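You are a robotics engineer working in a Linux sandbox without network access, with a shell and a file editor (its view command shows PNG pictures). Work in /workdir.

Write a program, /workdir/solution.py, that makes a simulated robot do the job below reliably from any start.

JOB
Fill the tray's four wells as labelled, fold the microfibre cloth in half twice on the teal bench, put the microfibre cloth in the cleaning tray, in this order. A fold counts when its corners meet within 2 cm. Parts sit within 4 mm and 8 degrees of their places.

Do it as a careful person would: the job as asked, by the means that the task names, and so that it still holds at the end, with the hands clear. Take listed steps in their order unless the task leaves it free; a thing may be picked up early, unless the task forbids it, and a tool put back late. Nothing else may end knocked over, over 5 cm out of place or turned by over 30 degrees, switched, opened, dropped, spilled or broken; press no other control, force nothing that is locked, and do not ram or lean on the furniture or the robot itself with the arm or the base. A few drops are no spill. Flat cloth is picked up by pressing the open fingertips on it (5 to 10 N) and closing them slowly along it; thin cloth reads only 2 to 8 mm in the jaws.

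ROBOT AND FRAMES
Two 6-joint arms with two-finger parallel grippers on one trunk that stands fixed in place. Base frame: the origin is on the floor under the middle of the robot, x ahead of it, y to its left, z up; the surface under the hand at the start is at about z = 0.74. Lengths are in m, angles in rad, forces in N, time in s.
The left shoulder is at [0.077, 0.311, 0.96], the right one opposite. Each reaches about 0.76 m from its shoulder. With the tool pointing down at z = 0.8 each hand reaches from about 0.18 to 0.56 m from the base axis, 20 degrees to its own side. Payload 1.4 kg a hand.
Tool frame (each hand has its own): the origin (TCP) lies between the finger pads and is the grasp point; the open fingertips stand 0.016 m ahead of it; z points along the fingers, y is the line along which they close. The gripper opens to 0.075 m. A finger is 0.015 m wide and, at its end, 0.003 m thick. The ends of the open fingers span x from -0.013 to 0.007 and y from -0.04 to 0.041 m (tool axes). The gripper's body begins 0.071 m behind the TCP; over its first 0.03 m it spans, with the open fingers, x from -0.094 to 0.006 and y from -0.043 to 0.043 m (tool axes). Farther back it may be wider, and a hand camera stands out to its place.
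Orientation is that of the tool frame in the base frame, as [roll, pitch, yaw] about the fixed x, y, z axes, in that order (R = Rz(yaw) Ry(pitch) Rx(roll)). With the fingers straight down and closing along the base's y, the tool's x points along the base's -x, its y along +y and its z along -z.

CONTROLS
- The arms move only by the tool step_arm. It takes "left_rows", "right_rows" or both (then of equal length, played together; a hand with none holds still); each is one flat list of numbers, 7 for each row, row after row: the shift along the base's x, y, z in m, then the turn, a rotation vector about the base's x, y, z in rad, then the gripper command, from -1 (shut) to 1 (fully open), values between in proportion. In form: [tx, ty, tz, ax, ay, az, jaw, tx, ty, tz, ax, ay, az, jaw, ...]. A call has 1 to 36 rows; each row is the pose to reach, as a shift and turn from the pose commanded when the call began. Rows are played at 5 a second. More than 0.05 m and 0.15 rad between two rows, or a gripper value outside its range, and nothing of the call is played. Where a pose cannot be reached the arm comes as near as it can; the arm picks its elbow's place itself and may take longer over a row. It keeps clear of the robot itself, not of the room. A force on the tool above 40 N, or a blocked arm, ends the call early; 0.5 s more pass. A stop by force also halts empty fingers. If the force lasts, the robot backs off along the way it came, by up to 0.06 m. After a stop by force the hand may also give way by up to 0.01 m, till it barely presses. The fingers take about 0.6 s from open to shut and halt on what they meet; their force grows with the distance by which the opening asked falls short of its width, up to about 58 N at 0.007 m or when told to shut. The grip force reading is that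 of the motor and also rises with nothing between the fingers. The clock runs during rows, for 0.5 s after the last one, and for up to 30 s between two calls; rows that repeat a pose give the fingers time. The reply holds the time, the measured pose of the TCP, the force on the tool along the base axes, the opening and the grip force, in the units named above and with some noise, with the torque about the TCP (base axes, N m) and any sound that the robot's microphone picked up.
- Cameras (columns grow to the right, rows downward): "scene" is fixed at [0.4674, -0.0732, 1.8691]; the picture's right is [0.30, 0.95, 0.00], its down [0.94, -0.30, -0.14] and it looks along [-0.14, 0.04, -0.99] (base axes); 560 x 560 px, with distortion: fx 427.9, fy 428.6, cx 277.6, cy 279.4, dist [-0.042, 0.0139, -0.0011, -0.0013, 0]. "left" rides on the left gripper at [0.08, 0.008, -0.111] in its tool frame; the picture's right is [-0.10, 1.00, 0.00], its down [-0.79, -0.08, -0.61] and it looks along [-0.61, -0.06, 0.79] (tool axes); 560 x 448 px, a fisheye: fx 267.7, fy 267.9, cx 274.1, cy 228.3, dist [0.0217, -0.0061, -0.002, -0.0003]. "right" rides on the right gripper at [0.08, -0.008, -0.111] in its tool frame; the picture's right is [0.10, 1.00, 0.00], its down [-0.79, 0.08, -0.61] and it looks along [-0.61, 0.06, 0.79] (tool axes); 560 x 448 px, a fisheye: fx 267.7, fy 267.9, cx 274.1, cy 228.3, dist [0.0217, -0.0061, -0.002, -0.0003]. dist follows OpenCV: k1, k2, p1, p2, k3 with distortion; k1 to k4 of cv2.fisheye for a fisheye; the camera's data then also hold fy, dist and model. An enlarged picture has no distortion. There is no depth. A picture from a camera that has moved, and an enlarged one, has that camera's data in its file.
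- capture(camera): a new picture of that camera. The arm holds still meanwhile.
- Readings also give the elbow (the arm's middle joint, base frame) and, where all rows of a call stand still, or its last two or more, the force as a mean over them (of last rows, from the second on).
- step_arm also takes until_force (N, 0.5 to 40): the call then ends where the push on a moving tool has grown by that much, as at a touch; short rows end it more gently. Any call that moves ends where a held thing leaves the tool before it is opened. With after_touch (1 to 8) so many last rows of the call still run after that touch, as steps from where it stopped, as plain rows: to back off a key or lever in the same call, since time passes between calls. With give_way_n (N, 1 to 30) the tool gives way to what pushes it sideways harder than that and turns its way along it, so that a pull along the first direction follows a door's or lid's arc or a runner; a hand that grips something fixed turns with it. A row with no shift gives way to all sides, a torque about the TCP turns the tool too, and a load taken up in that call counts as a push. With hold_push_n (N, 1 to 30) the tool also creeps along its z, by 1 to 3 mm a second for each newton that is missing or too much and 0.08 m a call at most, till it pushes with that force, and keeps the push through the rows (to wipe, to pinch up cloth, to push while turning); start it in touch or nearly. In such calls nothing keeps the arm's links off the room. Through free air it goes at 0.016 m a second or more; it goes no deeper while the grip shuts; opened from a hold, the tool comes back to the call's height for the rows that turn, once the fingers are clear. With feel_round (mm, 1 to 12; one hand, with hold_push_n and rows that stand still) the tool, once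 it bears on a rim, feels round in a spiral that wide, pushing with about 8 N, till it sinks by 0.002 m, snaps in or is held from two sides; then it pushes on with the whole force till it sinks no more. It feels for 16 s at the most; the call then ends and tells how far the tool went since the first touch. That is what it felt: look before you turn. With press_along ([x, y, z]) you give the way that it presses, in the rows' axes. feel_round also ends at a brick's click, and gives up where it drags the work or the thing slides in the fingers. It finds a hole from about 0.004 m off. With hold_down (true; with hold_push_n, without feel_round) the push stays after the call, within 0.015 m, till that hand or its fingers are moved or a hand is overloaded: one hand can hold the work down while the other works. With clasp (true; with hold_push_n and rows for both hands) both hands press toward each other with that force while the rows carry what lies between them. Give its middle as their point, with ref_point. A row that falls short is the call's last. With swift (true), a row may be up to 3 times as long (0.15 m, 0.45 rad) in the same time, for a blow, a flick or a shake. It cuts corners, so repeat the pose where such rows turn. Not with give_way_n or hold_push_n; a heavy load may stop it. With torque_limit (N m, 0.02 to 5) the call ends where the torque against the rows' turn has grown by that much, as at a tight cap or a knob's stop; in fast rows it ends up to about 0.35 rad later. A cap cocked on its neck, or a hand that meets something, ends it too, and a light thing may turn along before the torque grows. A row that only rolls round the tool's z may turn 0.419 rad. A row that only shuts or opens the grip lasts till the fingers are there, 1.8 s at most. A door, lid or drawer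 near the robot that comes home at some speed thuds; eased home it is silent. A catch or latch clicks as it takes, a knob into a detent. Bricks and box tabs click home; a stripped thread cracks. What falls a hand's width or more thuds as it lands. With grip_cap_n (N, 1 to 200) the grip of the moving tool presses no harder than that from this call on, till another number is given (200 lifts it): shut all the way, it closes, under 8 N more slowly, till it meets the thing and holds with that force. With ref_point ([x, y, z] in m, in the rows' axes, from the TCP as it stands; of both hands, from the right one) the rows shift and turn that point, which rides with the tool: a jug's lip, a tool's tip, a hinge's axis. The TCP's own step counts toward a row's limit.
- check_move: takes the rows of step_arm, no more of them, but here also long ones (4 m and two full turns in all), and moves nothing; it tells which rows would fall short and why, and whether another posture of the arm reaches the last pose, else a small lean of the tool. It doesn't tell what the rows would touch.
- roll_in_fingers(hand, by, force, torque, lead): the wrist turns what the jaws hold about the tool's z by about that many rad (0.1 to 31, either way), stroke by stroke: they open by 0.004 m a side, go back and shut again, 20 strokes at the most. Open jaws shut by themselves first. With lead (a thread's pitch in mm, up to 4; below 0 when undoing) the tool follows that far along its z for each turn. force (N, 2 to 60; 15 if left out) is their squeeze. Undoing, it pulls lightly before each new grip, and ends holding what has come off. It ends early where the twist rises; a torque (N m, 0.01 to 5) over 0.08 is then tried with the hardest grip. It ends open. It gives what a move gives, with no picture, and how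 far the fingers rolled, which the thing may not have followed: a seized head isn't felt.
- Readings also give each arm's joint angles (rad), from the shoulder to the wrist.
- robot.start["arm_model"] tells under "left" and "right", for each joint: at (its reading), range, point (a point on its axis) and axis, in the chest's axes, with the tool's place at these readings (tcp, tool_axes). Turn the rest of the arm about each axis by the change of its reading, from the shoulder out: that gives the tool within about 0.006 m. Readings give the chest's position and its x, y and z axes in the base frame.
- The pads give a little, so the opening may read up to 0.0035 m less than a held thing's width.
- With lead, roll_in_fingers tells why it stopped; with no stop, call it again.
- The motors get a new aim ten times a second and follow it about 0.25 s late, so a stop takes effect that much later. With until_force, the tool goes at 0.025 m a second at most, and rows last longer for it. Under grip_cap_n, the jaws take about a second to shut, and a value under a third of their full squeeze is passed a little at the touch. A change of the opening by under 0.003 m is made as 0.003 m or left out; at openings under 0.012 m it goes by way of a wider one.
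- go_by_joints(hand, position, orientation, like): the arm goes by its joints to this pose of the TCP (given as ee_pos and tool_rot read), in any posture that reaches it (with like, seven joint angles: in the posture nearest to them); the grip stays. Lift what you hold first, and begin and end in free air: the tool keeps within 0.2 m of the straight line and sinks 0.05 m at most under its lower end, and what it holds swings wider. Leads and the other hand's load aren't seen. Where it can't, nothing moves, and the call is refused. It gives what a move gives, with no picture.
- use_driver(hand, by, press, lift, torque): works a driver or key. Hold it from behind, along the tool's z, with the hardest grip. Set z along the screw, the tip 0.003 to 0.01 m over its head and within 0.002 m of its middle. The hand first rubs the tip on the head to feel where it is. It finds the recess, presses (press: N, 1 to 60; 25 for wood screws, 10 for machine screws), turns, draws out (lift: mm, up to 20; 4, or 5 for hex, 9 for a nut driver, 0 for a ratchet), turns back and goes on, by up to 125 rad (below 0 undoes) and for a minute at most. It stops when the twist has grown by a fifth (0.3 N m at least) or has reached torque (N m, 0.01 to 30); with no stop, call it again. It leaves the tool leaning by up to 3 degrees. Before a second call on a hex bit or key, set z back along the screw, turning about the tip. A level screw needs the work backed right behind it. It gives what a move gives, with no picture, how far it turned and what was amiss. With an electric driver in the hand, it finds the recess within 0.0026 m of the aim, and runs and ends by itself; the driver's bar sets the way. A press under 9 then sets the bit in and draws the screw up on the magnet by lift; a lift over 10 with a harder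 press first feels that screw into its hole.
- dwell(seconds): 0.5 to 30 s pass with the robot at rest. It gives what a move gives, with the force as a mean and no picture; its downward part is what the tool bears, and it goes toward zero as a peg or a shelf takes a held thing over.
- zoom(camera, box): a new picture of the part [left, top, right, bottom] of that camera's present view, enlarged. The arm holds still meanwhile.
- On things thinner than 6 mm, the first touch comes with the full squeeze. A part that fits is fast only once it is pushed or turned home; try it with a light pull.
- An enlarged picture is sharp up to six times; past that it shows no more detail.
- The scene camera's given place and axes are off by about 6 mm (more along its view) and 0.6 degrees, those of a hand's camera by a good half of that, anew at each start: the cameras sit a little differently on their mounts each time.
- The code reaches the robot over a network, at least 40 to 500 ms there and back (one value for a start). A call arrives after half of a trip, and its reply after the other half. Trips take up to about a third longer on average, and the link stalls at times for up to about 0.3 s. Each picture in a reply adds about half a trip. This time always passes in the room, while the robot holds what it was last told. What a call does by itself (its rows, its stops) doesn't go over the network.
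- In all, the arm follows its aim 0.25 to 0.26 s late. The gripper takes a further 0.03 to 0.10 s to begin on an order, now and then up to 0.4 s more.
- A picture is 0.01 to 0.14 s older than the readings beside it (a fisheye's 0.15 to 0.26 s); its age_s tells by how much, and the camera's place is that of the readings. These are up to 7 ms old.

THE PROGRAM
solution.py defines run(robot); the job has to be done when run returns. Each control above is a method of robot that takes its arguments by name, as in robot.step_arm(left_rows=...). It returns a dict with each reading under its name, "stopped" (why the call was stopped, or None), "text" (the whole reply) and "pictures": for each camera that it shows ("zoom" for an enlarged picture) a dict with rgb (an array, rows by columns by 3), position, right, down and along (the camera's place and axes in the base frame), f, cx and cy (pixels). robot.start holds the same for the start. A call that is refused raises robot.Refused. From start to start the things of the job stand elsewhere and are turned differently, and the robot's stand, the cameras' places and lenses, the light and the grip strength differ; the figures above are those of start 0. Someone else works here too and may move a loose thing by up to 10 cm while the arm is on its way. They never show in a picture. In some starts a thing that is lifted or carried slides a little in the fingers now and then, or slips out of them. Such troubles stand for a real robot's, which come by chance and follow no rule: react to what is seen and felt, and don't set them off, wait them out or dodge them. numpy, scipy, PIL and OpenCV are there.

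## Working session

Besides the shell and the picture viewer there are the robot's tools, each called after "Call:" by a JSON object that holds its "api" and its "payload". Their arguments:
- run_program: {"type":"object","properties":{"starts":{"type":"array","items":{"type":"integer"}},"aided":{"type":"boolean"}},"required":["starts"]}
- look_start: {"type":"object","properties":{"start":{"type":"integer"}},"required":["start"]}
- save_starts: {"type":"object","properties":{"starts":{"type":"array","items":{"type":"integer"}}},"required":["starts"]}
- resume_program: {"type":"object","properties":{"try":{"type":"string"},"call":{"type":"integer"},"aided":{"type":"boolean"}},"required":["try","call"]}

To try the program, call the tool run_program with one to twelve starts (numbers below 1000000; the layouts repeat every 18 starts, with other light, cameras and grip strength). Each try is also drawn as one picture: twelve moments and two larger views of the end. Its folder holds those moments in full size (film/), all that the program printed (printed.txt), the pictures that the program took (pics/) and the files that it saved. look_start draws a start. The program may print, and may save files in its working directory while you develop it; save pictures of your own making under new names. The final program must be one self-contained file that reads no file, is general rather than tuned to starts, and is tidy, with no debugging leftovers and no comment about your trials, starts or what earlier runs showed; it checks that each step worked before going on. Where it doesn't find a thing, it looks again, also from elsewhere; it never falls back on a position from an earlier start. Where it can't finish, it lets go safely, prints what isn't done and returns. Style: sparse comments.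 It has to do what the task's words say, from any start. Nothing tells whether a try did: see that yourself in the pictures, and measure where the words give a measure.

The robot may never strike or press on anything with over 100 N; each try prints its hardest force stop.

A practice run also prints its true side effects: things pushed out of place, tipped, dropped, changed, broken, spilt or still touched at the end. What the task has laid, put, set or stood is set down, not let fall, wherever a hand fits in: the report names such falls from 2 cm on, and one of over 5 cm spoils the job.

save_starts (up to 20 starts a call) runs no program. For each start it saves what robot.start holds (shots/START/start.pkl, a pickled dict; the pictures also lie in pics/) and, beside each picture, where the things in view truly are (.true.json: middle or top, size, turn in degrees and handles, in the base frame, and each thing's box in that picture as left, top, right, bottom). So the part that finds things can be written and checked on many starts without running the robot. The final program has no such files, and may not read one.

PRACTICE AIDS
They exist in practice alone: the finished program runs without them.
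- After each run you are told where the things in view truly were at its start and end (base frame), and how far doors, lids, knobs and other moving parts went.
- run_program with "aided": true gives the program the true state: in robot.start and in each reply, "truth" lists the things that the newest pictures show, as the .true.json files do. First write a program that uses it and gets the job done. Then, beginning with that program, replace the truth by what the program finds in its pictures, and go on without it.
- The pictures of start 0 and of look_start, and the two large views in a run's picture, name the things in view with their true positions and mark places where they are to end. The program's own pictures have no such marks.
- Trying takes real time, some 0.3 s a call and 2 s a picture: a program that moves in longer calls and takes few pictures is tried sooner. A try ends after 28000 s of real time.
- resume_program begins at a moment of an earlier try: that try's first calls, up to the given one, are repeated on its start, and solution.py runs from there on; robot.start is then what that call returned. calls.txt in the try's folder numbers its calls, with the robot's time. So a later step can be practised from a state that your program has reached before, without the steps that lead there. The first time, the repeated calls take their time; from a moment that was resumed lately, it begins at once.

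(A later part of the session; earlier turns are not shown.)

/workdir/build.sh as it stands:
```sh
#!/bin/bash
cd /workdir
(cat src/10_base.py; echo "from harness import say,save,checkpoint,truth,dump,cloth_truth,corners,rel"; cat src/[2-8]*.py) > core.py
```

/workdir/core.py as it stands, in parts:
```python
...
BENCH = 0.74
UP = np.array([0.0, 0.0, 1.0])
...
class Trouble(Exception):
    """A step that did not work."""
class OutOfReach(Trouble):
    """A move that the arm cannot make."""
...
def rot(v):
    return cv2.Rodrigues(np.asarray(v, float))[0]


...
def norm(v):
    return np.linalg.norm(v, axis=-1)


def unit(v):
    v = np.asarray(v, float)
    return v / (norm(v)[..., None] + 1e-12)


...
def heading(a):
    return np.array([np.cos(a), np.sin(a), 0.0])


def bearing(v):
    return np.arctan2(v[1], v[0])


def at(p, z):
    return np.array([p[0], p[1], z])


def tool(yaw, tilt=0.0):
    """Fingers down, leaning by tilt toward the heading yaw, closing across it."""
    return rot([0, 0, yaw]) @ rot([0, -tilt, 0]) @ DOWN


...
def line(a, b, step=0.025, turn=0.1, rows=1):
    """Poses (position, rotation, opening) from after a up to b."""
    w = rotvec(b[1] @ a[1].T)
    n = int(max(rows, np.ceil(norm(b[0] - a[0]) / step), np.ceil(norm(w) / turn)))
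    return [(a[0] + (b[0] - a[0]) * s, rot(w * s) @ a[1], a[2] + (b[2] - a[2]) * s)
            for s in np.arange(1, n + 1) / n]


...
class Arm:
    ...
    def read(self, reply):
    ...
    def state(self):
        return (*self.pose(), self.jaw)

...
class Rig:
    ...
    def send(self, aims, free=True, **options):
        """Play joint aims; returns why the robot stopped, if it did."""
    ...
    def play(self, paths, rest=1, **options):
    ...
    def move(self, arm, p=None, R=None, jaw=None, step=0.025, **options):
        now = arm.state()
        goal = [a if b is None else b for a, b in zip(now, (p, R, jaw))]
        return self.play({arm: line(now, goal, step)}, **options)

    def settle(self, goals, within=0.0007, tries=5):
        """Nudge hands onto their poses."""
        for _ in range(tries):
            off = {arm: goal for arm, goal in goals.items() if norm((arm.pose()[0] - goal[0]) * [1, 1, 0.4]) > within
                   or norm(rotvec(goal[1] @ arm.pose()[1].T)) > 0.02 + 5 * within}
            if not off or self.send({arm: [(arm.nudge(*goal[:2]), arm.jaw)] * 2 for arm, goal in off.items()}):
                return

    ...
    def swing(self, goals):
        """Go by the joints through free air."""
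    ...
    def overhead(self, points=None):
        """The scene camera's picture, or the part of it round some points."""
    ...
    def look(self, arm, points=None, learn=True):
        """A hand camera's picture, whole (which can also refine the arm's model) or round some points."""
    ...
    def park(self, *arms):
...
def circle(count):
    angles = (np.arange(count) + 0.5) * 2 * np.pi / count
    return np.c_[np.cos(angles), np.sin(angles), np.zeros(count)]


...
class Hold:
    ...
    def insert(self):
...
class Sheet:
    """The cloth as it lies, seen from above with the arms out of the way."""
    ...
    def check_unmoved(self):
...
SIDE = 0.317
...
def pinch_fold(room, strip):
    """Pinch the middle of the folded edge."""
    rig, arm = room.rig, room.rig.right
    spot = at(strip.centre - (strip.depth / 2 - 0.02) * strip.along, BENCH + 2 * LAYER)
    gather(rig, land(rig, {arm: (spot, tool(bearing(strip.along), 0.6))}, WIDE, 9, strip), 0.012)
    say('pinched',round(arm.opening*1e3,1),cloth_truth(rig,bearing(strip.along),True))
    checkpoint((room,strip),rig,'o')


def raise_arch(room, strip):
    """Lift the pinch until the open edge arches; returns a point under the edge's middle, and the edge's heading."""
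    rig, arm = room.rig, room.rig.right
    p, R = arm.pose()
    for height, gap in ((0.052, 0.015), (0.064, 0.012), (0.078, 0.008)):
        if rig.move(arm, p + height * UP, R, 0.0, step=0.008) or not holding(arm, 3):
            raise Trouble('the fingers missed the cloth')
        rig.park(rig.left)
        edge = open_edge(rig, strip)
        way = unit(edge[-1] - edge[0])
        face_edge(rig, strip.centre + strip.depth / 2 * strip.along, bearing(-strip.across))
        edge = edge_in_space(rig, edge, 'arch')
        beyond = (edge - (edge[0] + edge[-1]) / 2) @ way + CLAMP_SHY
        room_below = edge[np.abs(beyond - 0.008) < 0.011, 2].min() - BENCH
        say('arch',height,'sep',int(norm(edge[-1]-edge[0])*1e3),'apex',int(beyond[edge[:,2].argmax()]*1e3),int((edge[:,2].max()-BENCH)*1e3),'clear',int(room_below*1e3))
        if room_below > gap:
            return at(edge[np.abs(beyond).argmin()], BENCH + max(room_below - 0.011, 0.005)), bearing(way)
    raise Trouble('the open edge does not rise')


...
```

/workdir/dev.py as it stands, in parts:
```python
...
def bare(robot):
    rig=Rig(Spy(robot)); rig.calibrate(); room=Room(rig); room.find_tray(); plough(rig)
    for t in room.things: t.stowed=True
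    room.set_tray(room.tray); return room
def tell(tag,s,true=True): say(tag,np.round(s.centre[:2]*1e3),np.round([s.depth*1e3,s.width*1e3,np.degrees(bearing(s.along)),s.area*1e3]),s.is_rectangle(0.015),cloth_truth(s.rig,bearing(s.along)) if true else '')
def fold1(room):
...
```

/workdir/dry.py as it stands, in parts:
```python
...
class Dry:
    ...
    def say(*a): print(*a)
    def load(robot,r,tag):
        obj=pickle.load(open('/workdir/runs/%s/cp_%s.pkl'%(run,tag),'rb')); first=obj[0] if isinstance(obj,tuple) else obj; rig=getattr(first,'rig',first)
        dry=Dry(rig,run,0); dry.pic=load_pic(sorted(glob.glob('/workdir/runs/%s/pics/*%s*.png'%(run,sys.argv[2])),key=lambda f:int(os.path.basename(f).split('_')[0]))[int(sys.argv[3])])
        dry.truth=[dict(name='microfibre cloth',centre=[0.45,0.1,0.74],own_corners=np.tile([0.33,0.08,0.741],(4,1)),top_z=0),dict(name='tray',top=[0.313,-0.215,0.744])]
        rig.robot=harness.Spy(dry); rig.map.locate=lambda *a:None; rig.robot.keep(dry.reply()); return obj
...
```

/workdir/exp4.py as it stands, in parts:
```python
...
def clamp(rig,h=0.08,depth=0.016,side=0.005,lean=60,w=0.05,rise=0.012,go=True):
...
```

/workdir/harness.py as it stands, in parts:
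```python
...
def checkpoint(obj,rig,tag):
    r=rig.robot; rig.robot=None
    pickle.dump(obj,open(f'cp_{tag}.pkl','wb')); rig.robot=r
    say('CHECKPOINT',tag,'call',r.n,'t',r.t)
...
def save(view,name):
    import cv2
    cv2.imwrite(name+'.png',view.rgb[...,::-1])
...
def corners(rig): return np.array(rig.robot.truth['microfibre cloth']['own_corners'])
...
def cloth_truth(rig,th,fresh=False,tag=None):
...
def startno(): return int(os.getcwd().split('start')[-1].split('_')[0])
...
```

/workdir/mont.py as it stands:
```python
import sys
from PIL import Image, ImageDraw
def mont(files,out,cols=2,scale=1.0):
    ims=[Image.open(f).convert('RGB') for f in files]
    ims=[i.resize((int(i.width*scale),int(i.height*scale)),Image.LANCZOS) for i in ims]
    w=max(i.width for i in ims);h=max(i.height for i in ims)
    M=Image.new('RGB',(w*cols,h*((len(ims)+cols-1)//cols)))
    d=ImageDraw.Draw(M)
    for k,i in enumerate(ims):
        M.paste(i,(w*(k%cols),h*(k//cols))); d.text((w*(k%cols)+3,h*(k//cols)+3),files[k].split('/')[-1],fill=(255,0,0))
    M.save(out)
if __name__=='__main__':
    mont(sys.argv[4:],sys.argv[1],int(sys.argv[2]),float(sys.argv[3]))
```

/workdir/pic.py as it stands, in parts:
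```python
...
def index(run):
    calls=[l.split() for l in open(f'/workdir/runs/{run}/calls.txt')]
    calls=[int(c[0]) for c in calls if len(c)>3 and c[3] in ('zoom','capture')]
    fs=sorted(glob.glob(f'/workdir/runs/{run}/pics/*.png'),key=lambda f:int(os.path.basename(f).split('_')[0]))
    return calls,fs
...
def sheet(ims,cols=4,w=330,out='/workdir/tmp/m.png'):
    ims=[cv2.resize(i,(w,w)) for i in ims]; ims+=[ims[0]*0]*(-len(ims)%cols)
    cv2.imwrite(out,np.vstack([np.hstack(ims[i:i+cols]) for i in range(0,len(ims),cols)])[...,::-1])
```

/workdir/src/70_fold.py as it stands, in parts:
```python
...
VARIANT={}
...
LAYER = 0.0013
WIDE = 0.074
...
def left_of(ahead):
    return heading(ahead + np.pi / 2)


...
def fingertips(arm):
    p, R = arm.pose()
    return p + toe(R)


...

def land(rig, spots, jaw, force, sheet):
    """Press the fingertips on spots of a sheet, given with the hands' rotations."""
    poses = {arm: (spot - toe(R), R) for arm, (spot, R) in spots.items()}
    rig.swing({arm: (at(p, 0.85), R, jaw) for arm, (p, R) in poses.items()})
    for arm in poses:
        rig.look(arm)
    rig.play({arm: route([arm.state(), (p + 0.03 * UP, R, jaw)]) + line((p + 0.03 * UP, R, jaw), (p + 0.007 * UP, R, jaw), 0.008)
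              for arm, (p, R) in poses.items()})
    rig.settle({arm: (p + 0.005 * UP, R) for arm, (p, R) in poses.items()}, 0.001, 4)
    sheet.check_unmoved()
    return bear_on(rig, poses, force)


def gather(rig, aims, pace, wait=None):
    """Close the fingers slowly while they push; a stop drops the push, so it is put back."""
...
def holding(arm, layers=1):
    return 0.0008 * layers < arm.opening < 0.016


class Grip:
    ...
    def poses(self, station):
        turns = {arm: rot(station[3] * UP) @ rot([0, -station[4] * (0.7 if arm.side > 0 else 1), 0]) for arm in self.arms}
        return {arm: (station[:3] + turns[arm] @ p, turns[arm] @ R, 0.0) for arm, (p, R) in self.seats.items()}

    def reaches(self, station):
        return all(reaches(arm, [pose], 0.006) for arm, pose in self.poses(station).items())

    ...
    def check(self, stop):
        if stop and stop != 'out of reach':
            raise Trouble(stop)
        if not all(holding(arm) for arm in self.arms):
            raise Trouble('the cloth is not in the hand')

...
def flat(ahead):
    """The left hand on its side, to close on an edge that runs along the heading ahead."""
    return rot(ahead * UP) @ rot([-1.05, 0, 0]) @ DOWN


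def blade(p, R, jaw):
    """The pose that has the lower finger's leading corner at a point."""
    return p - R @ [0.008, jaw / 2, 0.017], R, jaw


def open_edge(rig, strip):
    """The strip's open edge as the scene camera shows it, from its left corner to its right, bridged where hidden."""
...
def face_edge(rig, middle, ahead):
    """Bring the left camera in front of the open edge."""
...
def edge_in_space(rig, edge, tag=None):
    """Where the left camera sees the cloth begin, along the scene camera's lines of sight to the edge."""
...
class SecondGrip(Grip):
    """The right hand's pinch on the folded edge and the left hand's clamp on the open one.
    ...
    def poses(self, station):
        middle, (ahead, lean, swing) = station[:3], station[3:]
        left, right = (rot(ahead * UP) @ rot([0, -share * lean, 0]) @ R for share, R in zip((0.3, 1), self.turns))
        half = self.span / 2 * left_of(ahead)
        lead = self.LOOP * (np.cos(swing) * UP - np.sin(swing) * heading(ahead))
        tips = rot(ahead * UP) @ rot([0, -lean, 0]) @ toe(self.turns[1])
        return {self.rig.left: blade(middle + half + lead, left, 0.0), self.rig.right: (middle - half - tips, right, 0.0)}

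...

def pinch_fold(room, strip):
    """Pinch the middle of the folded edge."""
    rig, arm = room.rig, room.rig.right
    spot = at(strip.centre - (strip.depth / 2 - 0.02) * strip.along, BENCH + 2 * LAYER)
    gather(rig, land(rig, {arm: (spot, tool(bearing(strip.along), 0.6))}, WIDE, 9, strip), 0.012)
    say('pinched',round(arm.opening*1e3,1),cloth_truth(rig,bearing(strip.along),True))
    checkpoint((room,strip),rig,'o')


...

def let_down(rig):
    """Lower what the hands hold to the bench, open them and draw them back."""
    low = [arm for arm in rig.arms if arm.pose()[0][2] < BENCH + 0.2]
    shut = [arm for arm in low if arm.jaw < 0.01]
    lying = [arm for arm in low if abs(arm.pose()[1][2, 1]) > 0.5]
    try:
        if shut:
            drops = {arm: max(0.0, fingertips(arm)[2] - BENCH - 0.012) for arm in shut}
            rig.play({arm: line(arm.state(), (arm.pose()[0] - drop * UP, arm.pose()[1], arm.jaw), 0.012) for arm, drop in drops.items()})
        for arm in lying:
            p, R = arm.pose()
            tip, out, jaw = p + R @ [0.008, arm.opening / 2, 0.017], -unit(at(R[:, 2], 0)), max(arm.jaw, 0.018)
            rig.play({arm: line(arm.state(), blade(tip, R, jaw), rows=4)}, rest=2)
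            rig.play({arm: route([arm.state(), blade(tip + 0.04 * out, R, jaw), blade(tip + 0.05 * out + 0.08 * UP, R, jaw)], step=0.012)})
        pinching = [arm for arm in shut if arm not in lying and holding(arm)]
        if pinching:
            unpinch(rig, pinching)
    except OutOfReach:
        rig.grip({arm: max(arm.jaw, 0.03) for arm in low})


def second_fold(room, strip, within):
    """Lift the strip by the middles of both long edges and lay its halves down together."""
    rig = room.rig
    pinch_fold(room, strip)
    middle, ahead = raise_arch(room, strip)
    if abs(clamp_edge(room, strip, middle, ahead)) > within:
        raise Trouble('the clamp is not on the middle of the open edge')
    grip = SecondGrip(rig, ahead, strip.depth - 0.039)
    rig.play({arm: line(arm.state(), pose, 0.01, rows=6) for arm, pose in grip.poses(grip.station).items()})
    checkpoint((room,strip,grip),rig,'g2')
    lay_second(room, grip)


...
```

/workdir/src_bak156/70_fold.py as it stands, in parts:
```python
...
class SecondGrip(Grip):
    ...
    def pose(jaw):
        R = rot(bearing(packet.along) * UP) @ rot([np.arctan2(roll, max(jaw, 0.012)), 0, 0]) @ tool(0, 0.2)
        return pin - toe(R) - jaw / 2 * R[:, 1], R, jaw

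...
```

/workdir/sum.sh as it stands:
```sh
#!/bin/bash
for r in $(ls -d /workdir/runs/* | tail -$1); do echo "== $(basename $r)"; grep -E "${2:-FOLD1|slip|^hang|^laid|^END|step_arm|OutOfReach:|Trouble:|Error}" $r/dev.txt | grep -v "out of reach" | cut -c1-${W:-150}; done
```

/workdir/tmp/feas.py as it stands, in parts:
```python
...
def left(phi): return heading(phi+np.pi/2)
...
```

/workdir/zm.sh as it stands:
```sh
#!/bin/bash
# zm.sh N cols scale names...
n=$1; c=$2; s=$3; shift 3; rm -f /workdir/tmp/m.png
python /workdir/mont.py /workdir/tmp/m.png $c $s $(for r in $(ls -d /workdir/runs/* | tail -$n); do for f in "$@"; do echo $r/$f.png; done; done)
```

```bash
cd /workdir; cp -r src src_bak160; python - <<'E'
s=open('src/70_fold.py').read()
a=s.index('def pinch_fold('); b=s.index('def let_down(')
new='''def raise_ruck(room, strip):
    """Push up a low ruck in the open edge; returns where the clamp's leading corner goes, and the edge's heading."""
    rig, arm = room.rig, room.rig.left
    middle, way = strip.corners[2:].mean(0), unit(strip.corners[2] - strip.corners[3])
    spot = at(middle + VARIANT['shift'] * way - 0.016 * strip.along, BENCH + 2 * LAYER)
    leans = [tool(bearing(way) - np.pi / 2, tilt) for tilt in (0.1, 0.0, 0.25, -0.1)]
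    R = next((R for R in leans if reaches(arm, [(spot + h * UP, R, 0) for h in (0.015, 0.11)], 0.008)), leans[0])
    aim = land(rig, {arm: (spot, R)}, WIDE, 8, strip)[arm]
    for _ in range(3):
        if not rig.send({arm: [(aim, max(VARIANT['ruck'], arm.opening - 0.004 * k)) for k in range(1, 11)]}, free=False):
            break
    say('seeded',np.round((fingertips(arm)-spot)@rot(bearing(way)*UP)*1e3,1),'open %.1f'%(arm.opening*1e3),cloth_truth(rig,bearing(way),True))
    rig.move(arm, arm.pose()[0] + 0.04 * UP, R, step=0.008)
    rig.park(arm)
    edge = open_edge(rig, strip)
    way = unit(edge[-1] - edge[0])
    face_edge(rig, middle, bearing(way))
    edge = edge_in_space(rig, edge, 'arch')
    run, height = (edge - spot) @ way, (edge[:, 2] - BENCH) * (norm(edge - spot) < 0.06)
    crest = np.average(run, weights=np.maximum(height - height.max() / 2, 0) + 1e-9)
    room_below = height[np.abs(run - crest) < 0.009].min()
    say('arch sep',int(norm(edge[-1]-edge[0])*1e3),'crest %.1f'%(crest*1e3),int(height.max()*1e3),'clear',int(room_below*1e3),'mid %.1f'%(((edge[0]+edge[-1])/2-spot)@way*1e3),cloth_truth(rig,bearing(way)))
    if room_below < 0.009:
        raise Trouble('the open edge does not rise')
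    lip = edge[np.abs(run - crest).argmin()]
    return at(lip - VARIANT['lead'] * way, BENCH + max(room_below - 0.013, 0.005)), bearing(way)


def clamp_edge(room, middle, ahead):
    """Slip the left hand's lower finger into the ruck and clamp both layers."""
    rig, arm = room.rig, room.rig.left
    spot, turn = at(middle, BENCH + 0.004), ahead
    while not reaches(arm, [blade(spot + z * UP + out * left_of(turn), flat(turn), WIDE) for z in (0, 0.06) for out in (0.04, -0.02)], 0.003):
        turn += 0.03
        if turn > ahead + 0.9:
            raise OutOfReach('the left hand cannot reach the open edge')
    R, into = flat(turn), -left_of(turn)
    rig.swing({arm: blade(spot - 0.035 * into + 0.05 * UP, R, WIDE)})
    rig.move(arm, *blade(spot - 0.025 * into + 0.004 * UP, R, WIDE), step=0.015)
    rig.settle({arm: blade(spot - 0.015 * into, R, WIDE)}, 0.001, 3)
    rig.move(arm, *blade(spot + 0.016 * into, R, WIDE), step=0.006)
    save(rig.look(arm,spot+0.05*circle(4)),'ins'); p,Q=arm.pose(); say('turn %d'%np.degrees(turn-ahead),'tip',np.round((p+Q@[0.008,WIDE/2,0.017]-spot)@rot(ahead*UP)*1e3,1))
    top = middle + 0.016 * into
    for _ in range(3):
        jaw = arm.opening
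        if not rig.play({arm: [blade(top, R, jaw * max(0, 1 - k / 8)) for k in range(1, 11)]}, free=False):
            break
    save(rig.look(arm,spot+0.05*circle(4)),'shut'); p,Q=arm.pose(); say('shut %.1f'%(arm.opening*1e3),'tip',np.round((p+Q@[0.008,0,0.017]-spot)@rot(ahead*UP)*1e3,1))
    if arm.opening < 0.002:
        raise Trouble('the fingers missed the open edge')


def pinch_fold(room, strip):
    """Pinch the middle of the folded edge."""
    rig, arm = room.rig, room.rig.right
    spot = at(strip.centre - (strip.depth / 2 - 0.02) * strip.along, BENCH + 2 * LAYER)
    gather(rig, land(rig, {arm: (spot, tool(bearing(strip.along), 0.6))}, WIDE, 9), 0.012)
    say('pinched',round(arm.opening*1e3,1),cloth_truth(rig,bearing(strip.along),True))
    if not holding(arm, 3):
        raise Trouble('the fingers slipped on the cloth')


def off_middle(rig, strip):
    """How far the open edge's middle lies beyond the clamp."""
    arm=rig.left
    edge, (p, R) = open_edge(rig, strip), rig.left.pose()
    way = unit(edge[-1] - edge[0]); tip=p+R@[0.008,0,0.001]
    off = ((edge[0] + edge[-1]) / 2 - p - R @ [0.008, 0, 0.001]) @ way - 0.003
    say('level',int((tip[2]-BENCH)*1e3),'true',np.round((corners(rig)[[3,0,2,1]]-tip)@way*1e3),'seen',np.round((edge[[0,-1]]-tip)@way*1e3,1),'off %.1f'%(off*1e3),'hands',np.round((tip-fingertips(rig.right))@way*1e3,1),'open %.1f'%(arm.opening*1e3))
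    return off


'''
s=s[:a]+new+s[b:]
a=s.index('    pinch_fold(room, strip)\n    middle'); b=s.index("    checkpoint((room,strip,grip),rig,'g2')")
s=s[:a]+'''    middle, ahead = raise_ruck(room, strip)
    clamp_edge(room, middle, ahead)
    pinch_fold(room, strip)
    grip = SecondGrip(rig, ahead, strip.depth - 0.039)
    grip.station[2] = BENCH + 0.035
    grip.check(rig.play({arm: line(arm.state(), pose, 0.008, rows=6) for arm, pose in grip.poses(grip.station).items()}))
    if abs(off_middle(rig, strip)) > within:
        raise Trouble('the clamp is not on the middle of the open edge')
'''+s[b:]
s=s.replace("def land(rig, spots, jaw, force, sheet):","def land(rig, spots, jaw, force, sheet=None):").replace("    sheet.check_unmoved()\n","    if sheet:\n        sheet.check_unmoved()\n")
open('src/70_fold.py','w').write(s)
E
./build.sh; cat > solution.py <<'E'
import sys; sys.path.insert(0,'/workdir')
from dev import *
@guarded
def run(robot):
    n=startno(); VARIANT.update(shift=0.009,lead=0.011,ruck=[0.048,0.042][n%2]); say('VAR',VARIANT)
    #room,s=load(robot,'158','f1')
    room=bare(robot); s=fold1(room)
    second_fold(room,s,1); rig=room.rig
    s=Sheet(rig); save(s.view,'e'); tell('END',s)
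    mid=s.corners[[0,3]].mean(0); face_edge(rig,mid,bearing(s.along)); save(rig.look(rig.left,s.corners[[0,3]]+0.01*UP),'side')
E
cat dry.py | head -40; cp solution.py sol_a.py; sed -i 's/#room,s=load/room,s=load/; s/^    room=bare.*//' solution.py; python dry.py 158_start384 zoom 17 2>&1 | tail -12; cp sol_a.py solution.py
```

```text
import sys,os,pickle,glob,json,numpy as np,importlib
sys.path.insert(0,'/workdir')
import core
from core import *
from PIL import Image
def load_pic(f):
    j=json.load(open(f[:-4]+'.json')); j['rgb']=np.array(Image.open(f).convert('RGB')); return j
class Dry:
    class Refused(Exception): pass
    def __init__(s,rig,run,call):
        s.rig=rig; s.start={}; s.t=0; s.q={a.name:a.q.copy() for a in rig.arms}; s.c={a.name:a.aim.copy() for a in rig.arms}; s.j={a.name:a.jaw for a in rig.arms}
        s.pic=None; s.run=run
    def reply(s):
        r=dict(t=s.t,text='t: 0',stopped=None,pictures={},truth=s.truth)
        for a in s.rig.arms:
            p,R=a.chain.pose(s.q[a.name]); n=a.name
            r[n+'_ee_pos']=p; r[n+'_tool_rot']=Rotation.from_matrix(R).as_euler('xyz'); r[n+'_joint angles']=np.insert(s.q[n],2,0)
            r[n+'_opening']=max(s.j[n],0.004); r[n+'_grasp_force']=0; r[n+'_ft_force']=[0,0,0]
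        return r
    def step_arm(s,**k):
        for a in s.rig.arms:
            rows=k.get(a.name+'_rows')
            if rows is None: continue
            p0,R0=a.chain.pose(s.c[a.name])
            for row in np.reshape(rows,(-1,7)):
                q,miss=a.chain.solve(p0+row[:3],rot(row[3:6])@R0,s.c[a.name]); s.c[a.name]=q; s.j[a.name]=(row[6]+1)/2*OPEN
                s.q[a.name]=np.clip(s.q[a.name],q-a.droop-FRICTION,q-a.droop+FRICTION)
                P,Q=a.model(s.q[a.name],a.terms())[:2]
                if (P+toe(Q))[2]<BENCH: s.q[a.name]=a.joints(P+UP*(BENCH-(P+toe(Q))[2]),Q,s.q[a.name]) if a.joints(P+UP*(BENCH-(P+toe(Q))[2]),Q,s.q[a.name]) is not None else s.q[a.name]
        s.t+=len(rows if rows is not None else k.get('left_rows'))/35+0.5
        return s.reply()
    def capture(s,camera):
        r=s.reply(); r['pictures']={camera:s.pic}; return r
    def zoom(s,camera,box):
        r=s.reply(); r['pictures']={'zoom':s.pic}; return r
    def check_move(s,**k): return dict(text='')
if __name__=='__main__':
    run=sys.argv[1]
    os.makedirs('/workdir/tmp/dry_'+run.split('_')[1],exist_ok=True); os.chdir('/workdir/tmp/dry_'+run.split('_')[1])
    import harness,solution
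    try: f(robot)
         ~^^^^^^^
  File "/workdir/solution.py", line 8, in run
    second_fold(room,s,1); rig=room.rig
    ~~~~~~~~~~~^^^^^^^^^^
  File "/workdir/core.py", line 2109, in second_fold
    middle, ahead = raise_ruck(room, strip)
                    ~~~~~~~~~~^^^^^^^^^^^^^
  File "/workdir/core.py", line 2036, in raise_ruck
    raise Trouble('the open edge does not rise')
core.Trouble: the open edge does not rise
```

```bash
cd /workdir; sed -i 's/#room,s=load/room,s=load/; s/^    room=bare.*//' solution.py; sed -i 's/if room_below < 0.009/if room_below < -0.009/' core.py; python dry.py 158_start384 zoom 17 2>&1 | tail -12 | cut -c1-170; ./build.sh; cp sol_a.py solution.py; python - <<'E'
import glob,pickle
from core import *
for f in sorted(glob.glob('runs/158*/cp_f1.pkl')):
    room,strip=pickle.load(open(f,'rb')); arm=room.rig.left
    middle, way = strip.corners[2:].mean(0), unit(strip.corners[2] - strip.corners[3])
    spot = at(middle + 0.009 * way - 0.016 * strip.along, BENCH + 2 * LAYER)
    print(np.round(spot,3),[[int(reaches(arm, [(spot + h * UP, tool(bearing(way) - np.pi / 2, t), 0)], 0.008)) for h in (0.015,0.11)] for t in (0.1,0,0.25,-0.1,0.4)])
E
```

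```text
VAR {'shift': 0.009, 'lead': 0.011, 'ruck': 0.048}
seeded [-14.7  17.   -1.8] open 48.0 max  0 pairs  0  0 along [0 0 0 0] across [0 0 0 0] up [1 1 1 1] mid [330  80]
arch sep 316 crest 0.1 2 clear 2 mid -8.4 max  0 pairs  0  0 along [0 0 0 0] across [0 0 0 0] up [1 1 1 1] mid [330  80]
turn 13 tip [  6.  -14.1   1.4]
shut 4.0 tip [  1.6 -16.6  -1. ]
pinched 4.0 max  0 pairs  0  0 along [0 0 0 0] across [0 0 0 0] up [1 1 1 1] mid [330  80]
level 78 true [-121. -121. -121. -121.] seen [-135.5  182.9] off 20.7 hands -1.8 open 4.0
hang [[-260, -260, -260, -260], [-42, -42, -42, -42], [-153, -153, -153, -153]] [1. 1. 1. 1.]
END [469.  47.] [318. 137. -25.  45.] True max  0 pairs  0  0 along [0 0 0 0] across [0 0 0 0] up [1 1 1 1] mid [330  80]
[0.502 0.093 0.743] [[1, 1], [1, 1], [1, 1], [1, 1], [1, 1]]
[0.501 0.125 0.743] [[1, 1], [1, 1], [1, 1], [1, 1], [1, 1]]
[0.5   0.094 0.743] [[1, 1], [1, 1], [1, 1], [1, 1], [1, 1]]
[0.505 0.092 0.743] [[1, 1], [1, 1], [1, 1], [1, 1], [1, 1]]
[0.506 0.127 0.743] [[1, 1], [1, 1], [1, 1], [1, 1], [1, 1]]
[0.503 0.122 0.743] [[1, 1], [1, 1], [1, 1], [1, 1], [1, 1]]
[0.499 0.091 0.743] [[1, 1], [1, 1], [1, 1], [1, 1], [1, 1]]
[0.505 0.119 0.743] [[1, 0], [1, 0], [1, 0], [1, 0], [1, 0]]
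[0.503 0.129 0.743] [[1, 1], [1, 1], [1, 1], [1, 1], [1, 1]]
[0.503 0.121 0.743] [[1, 1], [1, 1], [1, 1], [1, 1], [1, 1]]
[0.502 0.121 0.743] [[1, 1], [1, 1], [1, 1], [1, 1], [1, 1]]
[0.497 0.092 0.743] [[1, 1], [1, 1], [1, 1], [1, 1], [1, 1]]
```

Call:
{"api": "run_program", "payload": {"starts": [393,394,395,396], "aided": true}}

```text
start 393: the program ran to its end; ended at 174 s after 90 calls; force stops 0; side effects: ct swabs on the floor; ct bottle on the floor; ct brush on the floor; picture: runs/161_start393/film.png
truly, at the start (base frame, m): air blower middle [0.669, 0.266, 0.792], turned -78.0 degrees; screen cleaner middle [0.451, 0.274, 0.794], turned 174.0 degrees; dust brush middle [0.303, 0.259, 0.781], turned 77.0 degrees; swab tube middle [0.464, 0.15, 0.779], turned -97.0 degrees; microfibre cloth middle [0.502, -0.039, 0.742], its own corners [[0.316, 0.084, 0.741], [0.375, -0.223, 0.741], [0.688, -0.159, 0.741], [0.627, 0.14, 0.741]], 99% lying open; teal bench top [0.598, -0.375, 0.74], turned -90.0 degrees; tray top [0.413, -0.365, 0.744], turned -90.0 degrees; cleaning tray middle [0.45, -0.365, 0.754], turned -90.0 degrees
truly, at the end (base frame, m): air blower middle [0.669, 0.266, 0.792], turned -78.0 degrees; microfibre cloth middle [0.472, 0.052, 0.744], its own corners [[0.368, 0.176, 0.741], [0.628, 0.076, 0.741], [0.627, 0.084, 0.742], [0.372, 0.175, 0.743]], 46% lying open; teal bench top [0.598, -0.375, 0.74], turned -90.0 degrees; tray top [0.413, -0.365, 0.744], turned -90.0 degrees; white phone middle [0.383, -0.64, 0.745], turned -90.0 degrees; bridge bar middle [0.314, -0.765, 0.745], turned -90.0 degrees; thumb nut middle [0.37, -0.765, 0.747], turned 0.0 degrees; thumb nut middle [0.428, -0.765,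 0.747], turned 0.0 degrees

start 394: the program ran to its end; ended at 218 s after 88 calls; force stops 0; side effects: ct blower on the floor; ct bottle on the floor; ct brush on the floor; ct blower was dropped, not set down; ct bottle was dropped, not set down; picture: runs/161_start394/film.png
truly, at the start (base frame, m): air blower middle [0.402, 0.338, 0.792], turned -3.0 degrees; screen cleaner middle [0.625, 0.379, 0.794], turned -124.0 degrees; dust brush middle [0.343, 0.364, 0.781], turned 30.0 degrees; swab tube middle [0.423, 0.247, 0.779], turned -54.0 degrees; microfibre cloth middle [0.442, 0.031, 0.742], its own corners [[0.259, 0.158, 0.741], [0.312, -0.15, 0.741], [0.625, -0.093, 0.741], [0.571, 0.208, 0.741]], 99% lying open; teal bench top [0.598, -0.275, 0.74], turned -90.0 degrees; tray top [0.413, -0.265, 0.744], turned -90.0 degrees; cleaning tray middle [0.45, -0.265, 0.754], turned -90.0 degrees
truly, at the end (base frame, m): screen cleaner middle [0.626, 1.02, 0.018], turned -179.0 degrees; swab tube middle [0.47, 0.409, 0.749], turned 86.0 degrees; microfibre cloth middle [0.477, 0.079, 0.743], its own corners [[0.369, 0.207, 0.741], [0.638, 0.099, 0.741], [0.639, 0.098, 0.742], [0.38, 0.208, 0.742]], 46% lying open; teal bench top [0.598, -0.275, 0.74], turned -90.0 degrees; tray top [0.413, -0.265, 0.744], turned -90.0 degrees; bridge bar middle [0.314, -0.665, 0.745], turned -90.0 degrees; white phone middle [0.383, -0.54, 0.745], turned -90.0 degrees; thumb nut middle [0.37, -0.665, 0.747], turned 0.0 degrees; thumb nut middle [0.428, -0.665, 0.747], turned 0.0 degrees; pressure plate middle [0.383, -0.79, 0.748], turned -90.0 degrees

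start 395: the program ran to its end; ended at 185 s after 91 calls; force stops 0; side effects: ct blower on the floor; ct bottle on the floor; ct brush on the floor; ct bottle was dropped, not set down; ct blower was dropped, not set down; picture: runs/161_start395/film.png
truly, at the start (base frame, m): air blower middle [0.561, 0.263, 0.792], turned 15.0 degrees; screen cleaner middle [0.4, 0.379, 0.794], turned -144.0 degrees; dust brush middle [0.323, 0.4, 0.781], turned 180.0 degrees; swab tube middle [0.275, 0.219, 0.779], turned -91.0 degrees; microfibre cloth middle [0.494, 0.062, 0.742], its own corners [[0.336, 0.22, 0.741], [0.333, -0.093, 0.741], [0.652, -0.092, 0.741], [0.652, 0.213, 0.741]], 98% lying open; teal bench top [0.598, -0.275, 0.74], turned -90.0 degrees; tray top [0.413, -0.265, 0.744], turned -90.0 degrees; cleaning tray middle [0.45, -0.265, 0.754], turned -90.0 degrees
truly, at the end (base frame, m): swab tube middle [0.275, 0.219, 0.779], turned -91.0 degrees; microfibre cloth middle [0.481, 0.081, 0.743], its own corners [[0.381, 0.213, 0.741], [0.642, 0.096, 0.741], [0.643, 0.095, 0.742], [0.385, 0.21, 0.743]], 45% lying open; teal bench top [0.598, -0.275, 0.74], turned -90.0 degrees; tray top [0.413, -0.265, 0.744], turned -90.0 degrees; bridge bar middle [0.314, -0.665, 0.745], turned -90.0 degrees; thumb nut middle [0.37, -0.665, 0.747], turned 0.0 degrees; white phone middle [0.383, -0.54, 0.745], turned -90.0 degrees; thumb nut middle [0.428, -0.665, 0.747], turned 0.0 degrees; pressure plate middle [0.383, -0.79, 0.748], turned -90.0 degrees

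start 396: the program ran to its end; ended at 204 s after 91 calls; force stops 0; side effects: ct blower on the floor; ct bottle on the floor; ct bottle was dropped, not set down; ct blower was dropped, not set down; picture: runs/161_start396/film.png
truly, at the start (base frame, m): air blower middle [0.46, 0.302, 0.792], turned -76.0 degrees; screen cleaner middle [0.413, 0.219, 0.794], turned 173.0 degrees; dust brush middle [0.685, 0.184, 0.781], turned -142.0 degrees; swab tube middle [0.502, 0.137, 0.779], turned -75.0 degrees; microfibre cloth middle [0.491, -0.045, 0.742], its own corners [[0.299, 0.068, 0.741], [0.374, -0.235, 0.741], [0.683, -0.155, 0.741], [0.607, 0.14, 0.741]], 99% lying open; teal bench top [0.598, -0.375, 0.74], turned -90.0 degrees; tray top [0.413, -0.365, 0.744], turned -90.0 degrees; cleaning tray middle [0.45, -0.365, 0.754], turned -90.0 degrees
truly, at the end (base frame, m): air blower middle [0.418, 0.967, 0.021], turned -72.0 degrees; dust brush middle [0.685, 0.184, 0.781], turned -142.0 degrees; swab tube middle [0.602, 0.301, 0.749], turned 24.0 degrees; microfibre cloth middle [0.474, 0.047, 0.743], its own corners [[0.364, 0.173, 0.741], [0.635, 0.066, 0.741], [0.636, 0.069, 0.743], [0.367, 0.173, 0.742]], 46% lying open; teal bench top [0.598, -0.375, 0.74], turned -90.0 degrees; tray top [0.413, -0.365, 0.744], turned -90.0 degrees; white phone middle [0.383, -0.64, 0.745], turned -90.0 degrees; bridge bar middle [0.314, -0.765, 0.745], turned -90.0 degrees; thumb nut middle [0.37, -0.765, 0.747], turned 0.0 degrees; thumb nut middle [0.428, -0.765, 0.747], turned 0.0 degrees
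```

```bash
cd /workdir; W=170 ./sum.sh 4 "STRIP|seeded|arch|turn|shut|pinched|level|hang|END|Trouble|Error|VAR"; ./zm.sh 4 5 0.55 arch_m ins shut e side
```

```text
== 161_start393
VAR {'shift': 0.009, 'lead': 0.011, 'ruck': 0.042}
pinched 3.5 2.7
STRIP [469.  46.] [142. 312.  68.  47.] True max 320 pairs  4  4 along [-1  0  3 -3] across [ 160 -158 -160  157] up [1 1 3 3] mid [495 112]
seeded [ 0.  -1.9 -1.3] open 40.2 max 279 pairs  4  4 along [-140  137  139 -136] across [ 0 -1  2  0] up [1 1 3 3] mid [499 126]
arch sep 273 crest 17.6 14 clear 7 mid -13.1 max 278 pairs  4  8 along [-139  139  135 -135] across [ 1 -5  3  1] up [1 1 2 3] mid [499 128]
    raise Trouble('the open edge does not rise')
core.Trouble: the open edge does not rise
== 161_start394
VAR {'shift': 0.009, 'lead': 0.011, 'ruck': 0.048}
pinched 3.0 3.0
STRIP [474.  77.] [140. 315.  67.  45.] True max 317 pairs  3  2 along [-1  2  0 -1] across [ 160 -158 -158  156] up [1 1 2 3] mid [501 141]
seeded [3.9 0.1 0.5] open 47.8 max 291 pairs 11  2 along [-148  142  144 -138] across [-2  0 -2  3] up [1 1 2 2] mid [507 153]
arch sep 289 crest 17.6 11 clear 4 mid -9.7 max 291 pairs 11  1 along [-148  142  143 -138] across [ 2 -4 -5  7] up [1 1 2 2] mid [507 153]
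    raise Trouble('the open edge does not rise')
core.Trouble: the open edge does not rise
== 161_start395
VAR {'shift': 0.009, 'lead': 0.011, 'ruck': 0.042}
pinched 3.6 2.8
STRIP [476.  80.] [139. 314.  66.  45.] True max 318 pairs  4  1 along [ 0  2  1 -3] across [ 160 -158 -159  157] up [1 1 2 3] mid [504 142]
seeded [ 3.3 -0.2  1.3] open 41.7 max 287 pairs  5  1 along [-145  141  143 -140] across [ 2 -1 -2  1] up [1 1 2 3] mid [513 154]
arch sep 284 crest 6.5 11 clear 5 mid -6.3 max 287 pairs  5  1 along [-145  141  143 -140] across [ 0  0  0 -1] up [1 1 2 3] mid [513 154]
    raise Trouble('the open edge does not rise')
core.Trouble: the open edge does not rise
== 161_start396
VAR {'shift': 0.009, 'lead': 0.011, 'ruck': 0.048}
pinched 3.6 2.9
STRIP [471.  45.] [142. 313.  68.  45.] True max 316 pairs  2  3 along [ 0 -1  2 -1] across [ 158 -158 -158  158] up [1 1 3 3] mid [498 110]
seeded [ 3.8 -4.5  0.1] open 47.5 max 291 pairs  3  3 along [-146  145  145 -144] across [ 0 -2  1  1] up [1 1 3 2] mid [500 120]
arch sep 290 crest 18.4 12 clear 5 mid -10.4 max 291 pairs  3  3 along [-146  145  145 -144] across [ 1 -3  1  2] up [1 1 3 2] mid [500 120]
    raise Trouble('the open edge does not rise')
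core.Trouble: the open edge does not riseTraceback (most recent call last):
  File "/workdir/mont.py", line 13, in <module>
    mont(sys.argv[4:],sys.argv[1],int(sys.argv[2]),float(sys.argv[3]))
    ~~~~^^^^^^^^^^^^^^^^^^^^^^^^^^^^^^^^^^^^^^^^^^^^^^^^^^^^^^^^^^^^^^
  File "/workdir/mont.py", line 4, in mont
    ims=[Image.open(f).convert('RGB') for f in files]
         ~~~~~~~~~~^^^
    fp = builtins.open(filename, "rb")
FileNotFoundError: [Errno 2] No such file or directory: '/workdir/runs/161_start393/ins.png'
```

View /workdir/tmp/m.png

```text
The path /workdir/tmp/m.png does not exist. Please provide a valid path.
```

```bash
cd /workdir; python mont.py tmp/m.png 4 0.7 runs/161*/arch_m.png runs/161*/edge*.png
```

```text
(no output)
```

View /workdir/tmp/m.png

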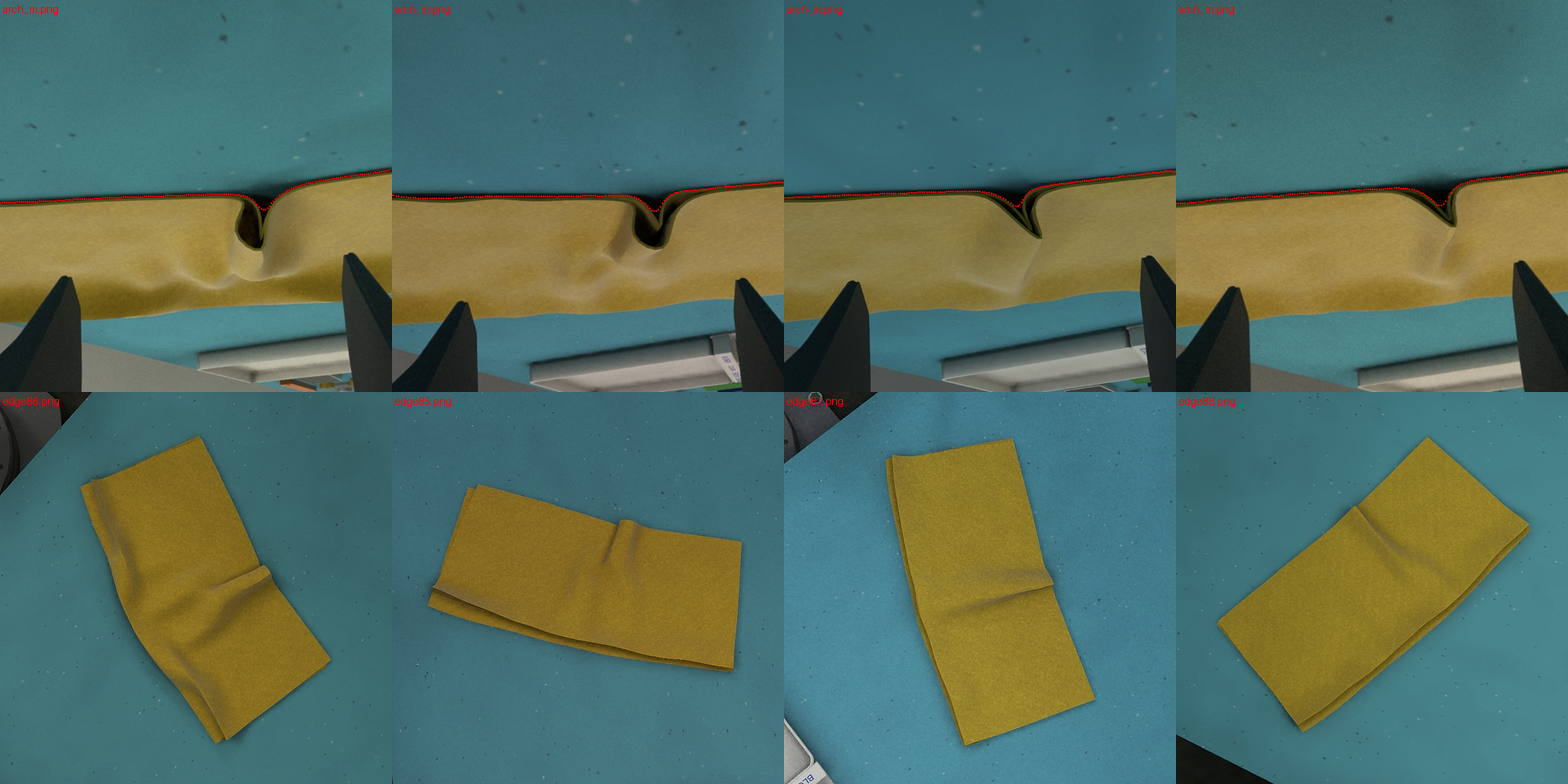

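```bash
cd /workdir; cp src/70_fold.py tmp/70_ruck.py; cp src_bak160/70_fold.py src/70_fold.py; python - <<'E'
s=open('src/70_fold.py').read()
s=s.replace("def land(rig, spots, jaw, force, sheet):","def land(rig, spots, jaw, force, sheet=None):").replace("    sheet.check_unmoved()\n","    if sheet:\n        sheet.check_unmoved()\n")
s=s.replace('''def pinch_fold(room, strip):''','''def start_ruck(room, strip):
    """Push up a small ruck in the open edge, so that it will arch there."""
    rig, arm = room.rig, room.rig.left
    middle, way = strip.corners[2:].mean(0), unit(strip.corners[2] - strip.corners[3])
    spot = at(middle + VARIANT['shift'] * way - 0.018 * strip.along, BENCH + 2 * LAYER)
    R = tool(bearing(way) - np.pi / 2, 0.1)
    aim = land(rig, {arm: (spot, R)}, 0.048, 8, strip)[arm]
    rig.send({arm: [(aim, max(VARIANT['ruck'], 0.048 - 0.003 * k)) for k in range(1, 8)]}, free=False)
    say('seeded',np.round((fingertips(arm)-spot)@rot(bearing(way)*UP)*1e3,1),'open %.1f'%(arm.opening*1e3),cloth_truth(rig,bearing(way),True))
    rig.move(arm, arm.pose()[0] + 0.04 * UP, R, step=0.008)
    rig.park(arm)
    save(rig.overhead(strip.frame),'seed')


def pinch_fold(room, strip):''')
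s=s.replace("WIDE, 9, strip), 0.012)","WIDE, 9), 0.012)")
old=s[s.index("    for height, gap in ((0.052"):s.index("        way = unit(edge[-1] - edge[0])\n        face_edge")]
s=s.replace(old,'''    for height in np.arange(0.036, 0.075, 0.005):
        if rig.move(arm, p + height * UP, R, 0.0, step=0.008) or not holding(arm, 3):
            raise Trouble('the fingers missed the cloth')
        rig.park(rig.left)
        edge = open_edge(rig, strip)
        say('lift',round(height*1e3),int(norm(edge[-1]-edge[0])*1e3))
        if norm(edge[-1] - edge[0]) > SIDE - 0.029:
            continue
        if norm(edge[-1] - edge[0]) < SIDE - 0.062:
            break
        gap = 0.012
''')
s=s.replace("edge = edge_in_space(rig, edge, 'arch')","edge = edge_in_space(rig, edge, 'arch'); cv2.imwrite('arch%d.png'%round(height*1e3),cv2.imread('arch_m.png'))")
s=s.replace("say('arch',height,","say('arch',round(height,3),")
s=s.replace("    pinch_fold(room, strip)\n    middle","    start_ruck(room, strip)\n    pinch_fold(room, strip)\n    middle")
open('src/70_fold.py','w').write(s)
E
./build.sh; cat > solution.py <<'E'
import sys; sys.path.insert(0,'/workdir')
from dev import *
@guarded
def run(robot):
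    n=startno(); VARIANT.update(shift=0.007,ruck=[0.038,0.041][n%2]); say('VAR',VARIANT)
    #room,s=load(robot,'158','f1')
    room=bare(robot); s=fold1(room)
    second_fold(room,s,1); rig=room.rig
    s=Sheet(rig); save(s.view,'e'); tell('END',s); checkpoint((room,s),room.rig,'f2')
    mid=s.corners[[0,3]].mean(0); face_edge(rig,mid,bearing(s.along)); save(rig.look(rig.left,s.corners[[0,3]]+0.01*UP),'side')
E
cp solution.py sol_a.py; sed -i 's/#room,s=load/room,s=load/; s/^    room=bare.*//' solution.py; sed -i 's/> SIDE - 0.029/> SIDE + 0.029/; s/gap = 0.012/gap = -1/' core.py; python dry.py 158_start384 zoom 17 2>&1 | tail -7 | cut -c1-150; cp sol_a.py solution.py; ./build.sh
```

```text
seeded [-14.5  17.   -1.8] open 38.0 max  0 pairs  0  0 along [0 0 0 0] across [0 0 0 0] up [1 1 1 1] mid [330  80]
pinched 4.0 max  0 pairs  0  0 along [0 0 0 0] across [0 0 0 0] up [1 1 1 1] mid [330  80]
lift 36 318
arch 0.036 sep 316 apex -155 2 clear 2
level 69 true [-144. -144. -144. -144.] seen [-158.6  159.9] off -2.3 hands 22.8 open 4.0
hang [[-260, -260, -260, -260], [-42, -42, -42, -42], [-153, -153, -153, -153]] [1. 1. 1. 1.]
END [469.  47.] [318. 137. -25.  45.] True max  0 pairs  0  0 along [0 0 0 0] across [0 0 0 0] up [1 1 1 1] mid [330  80]
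```

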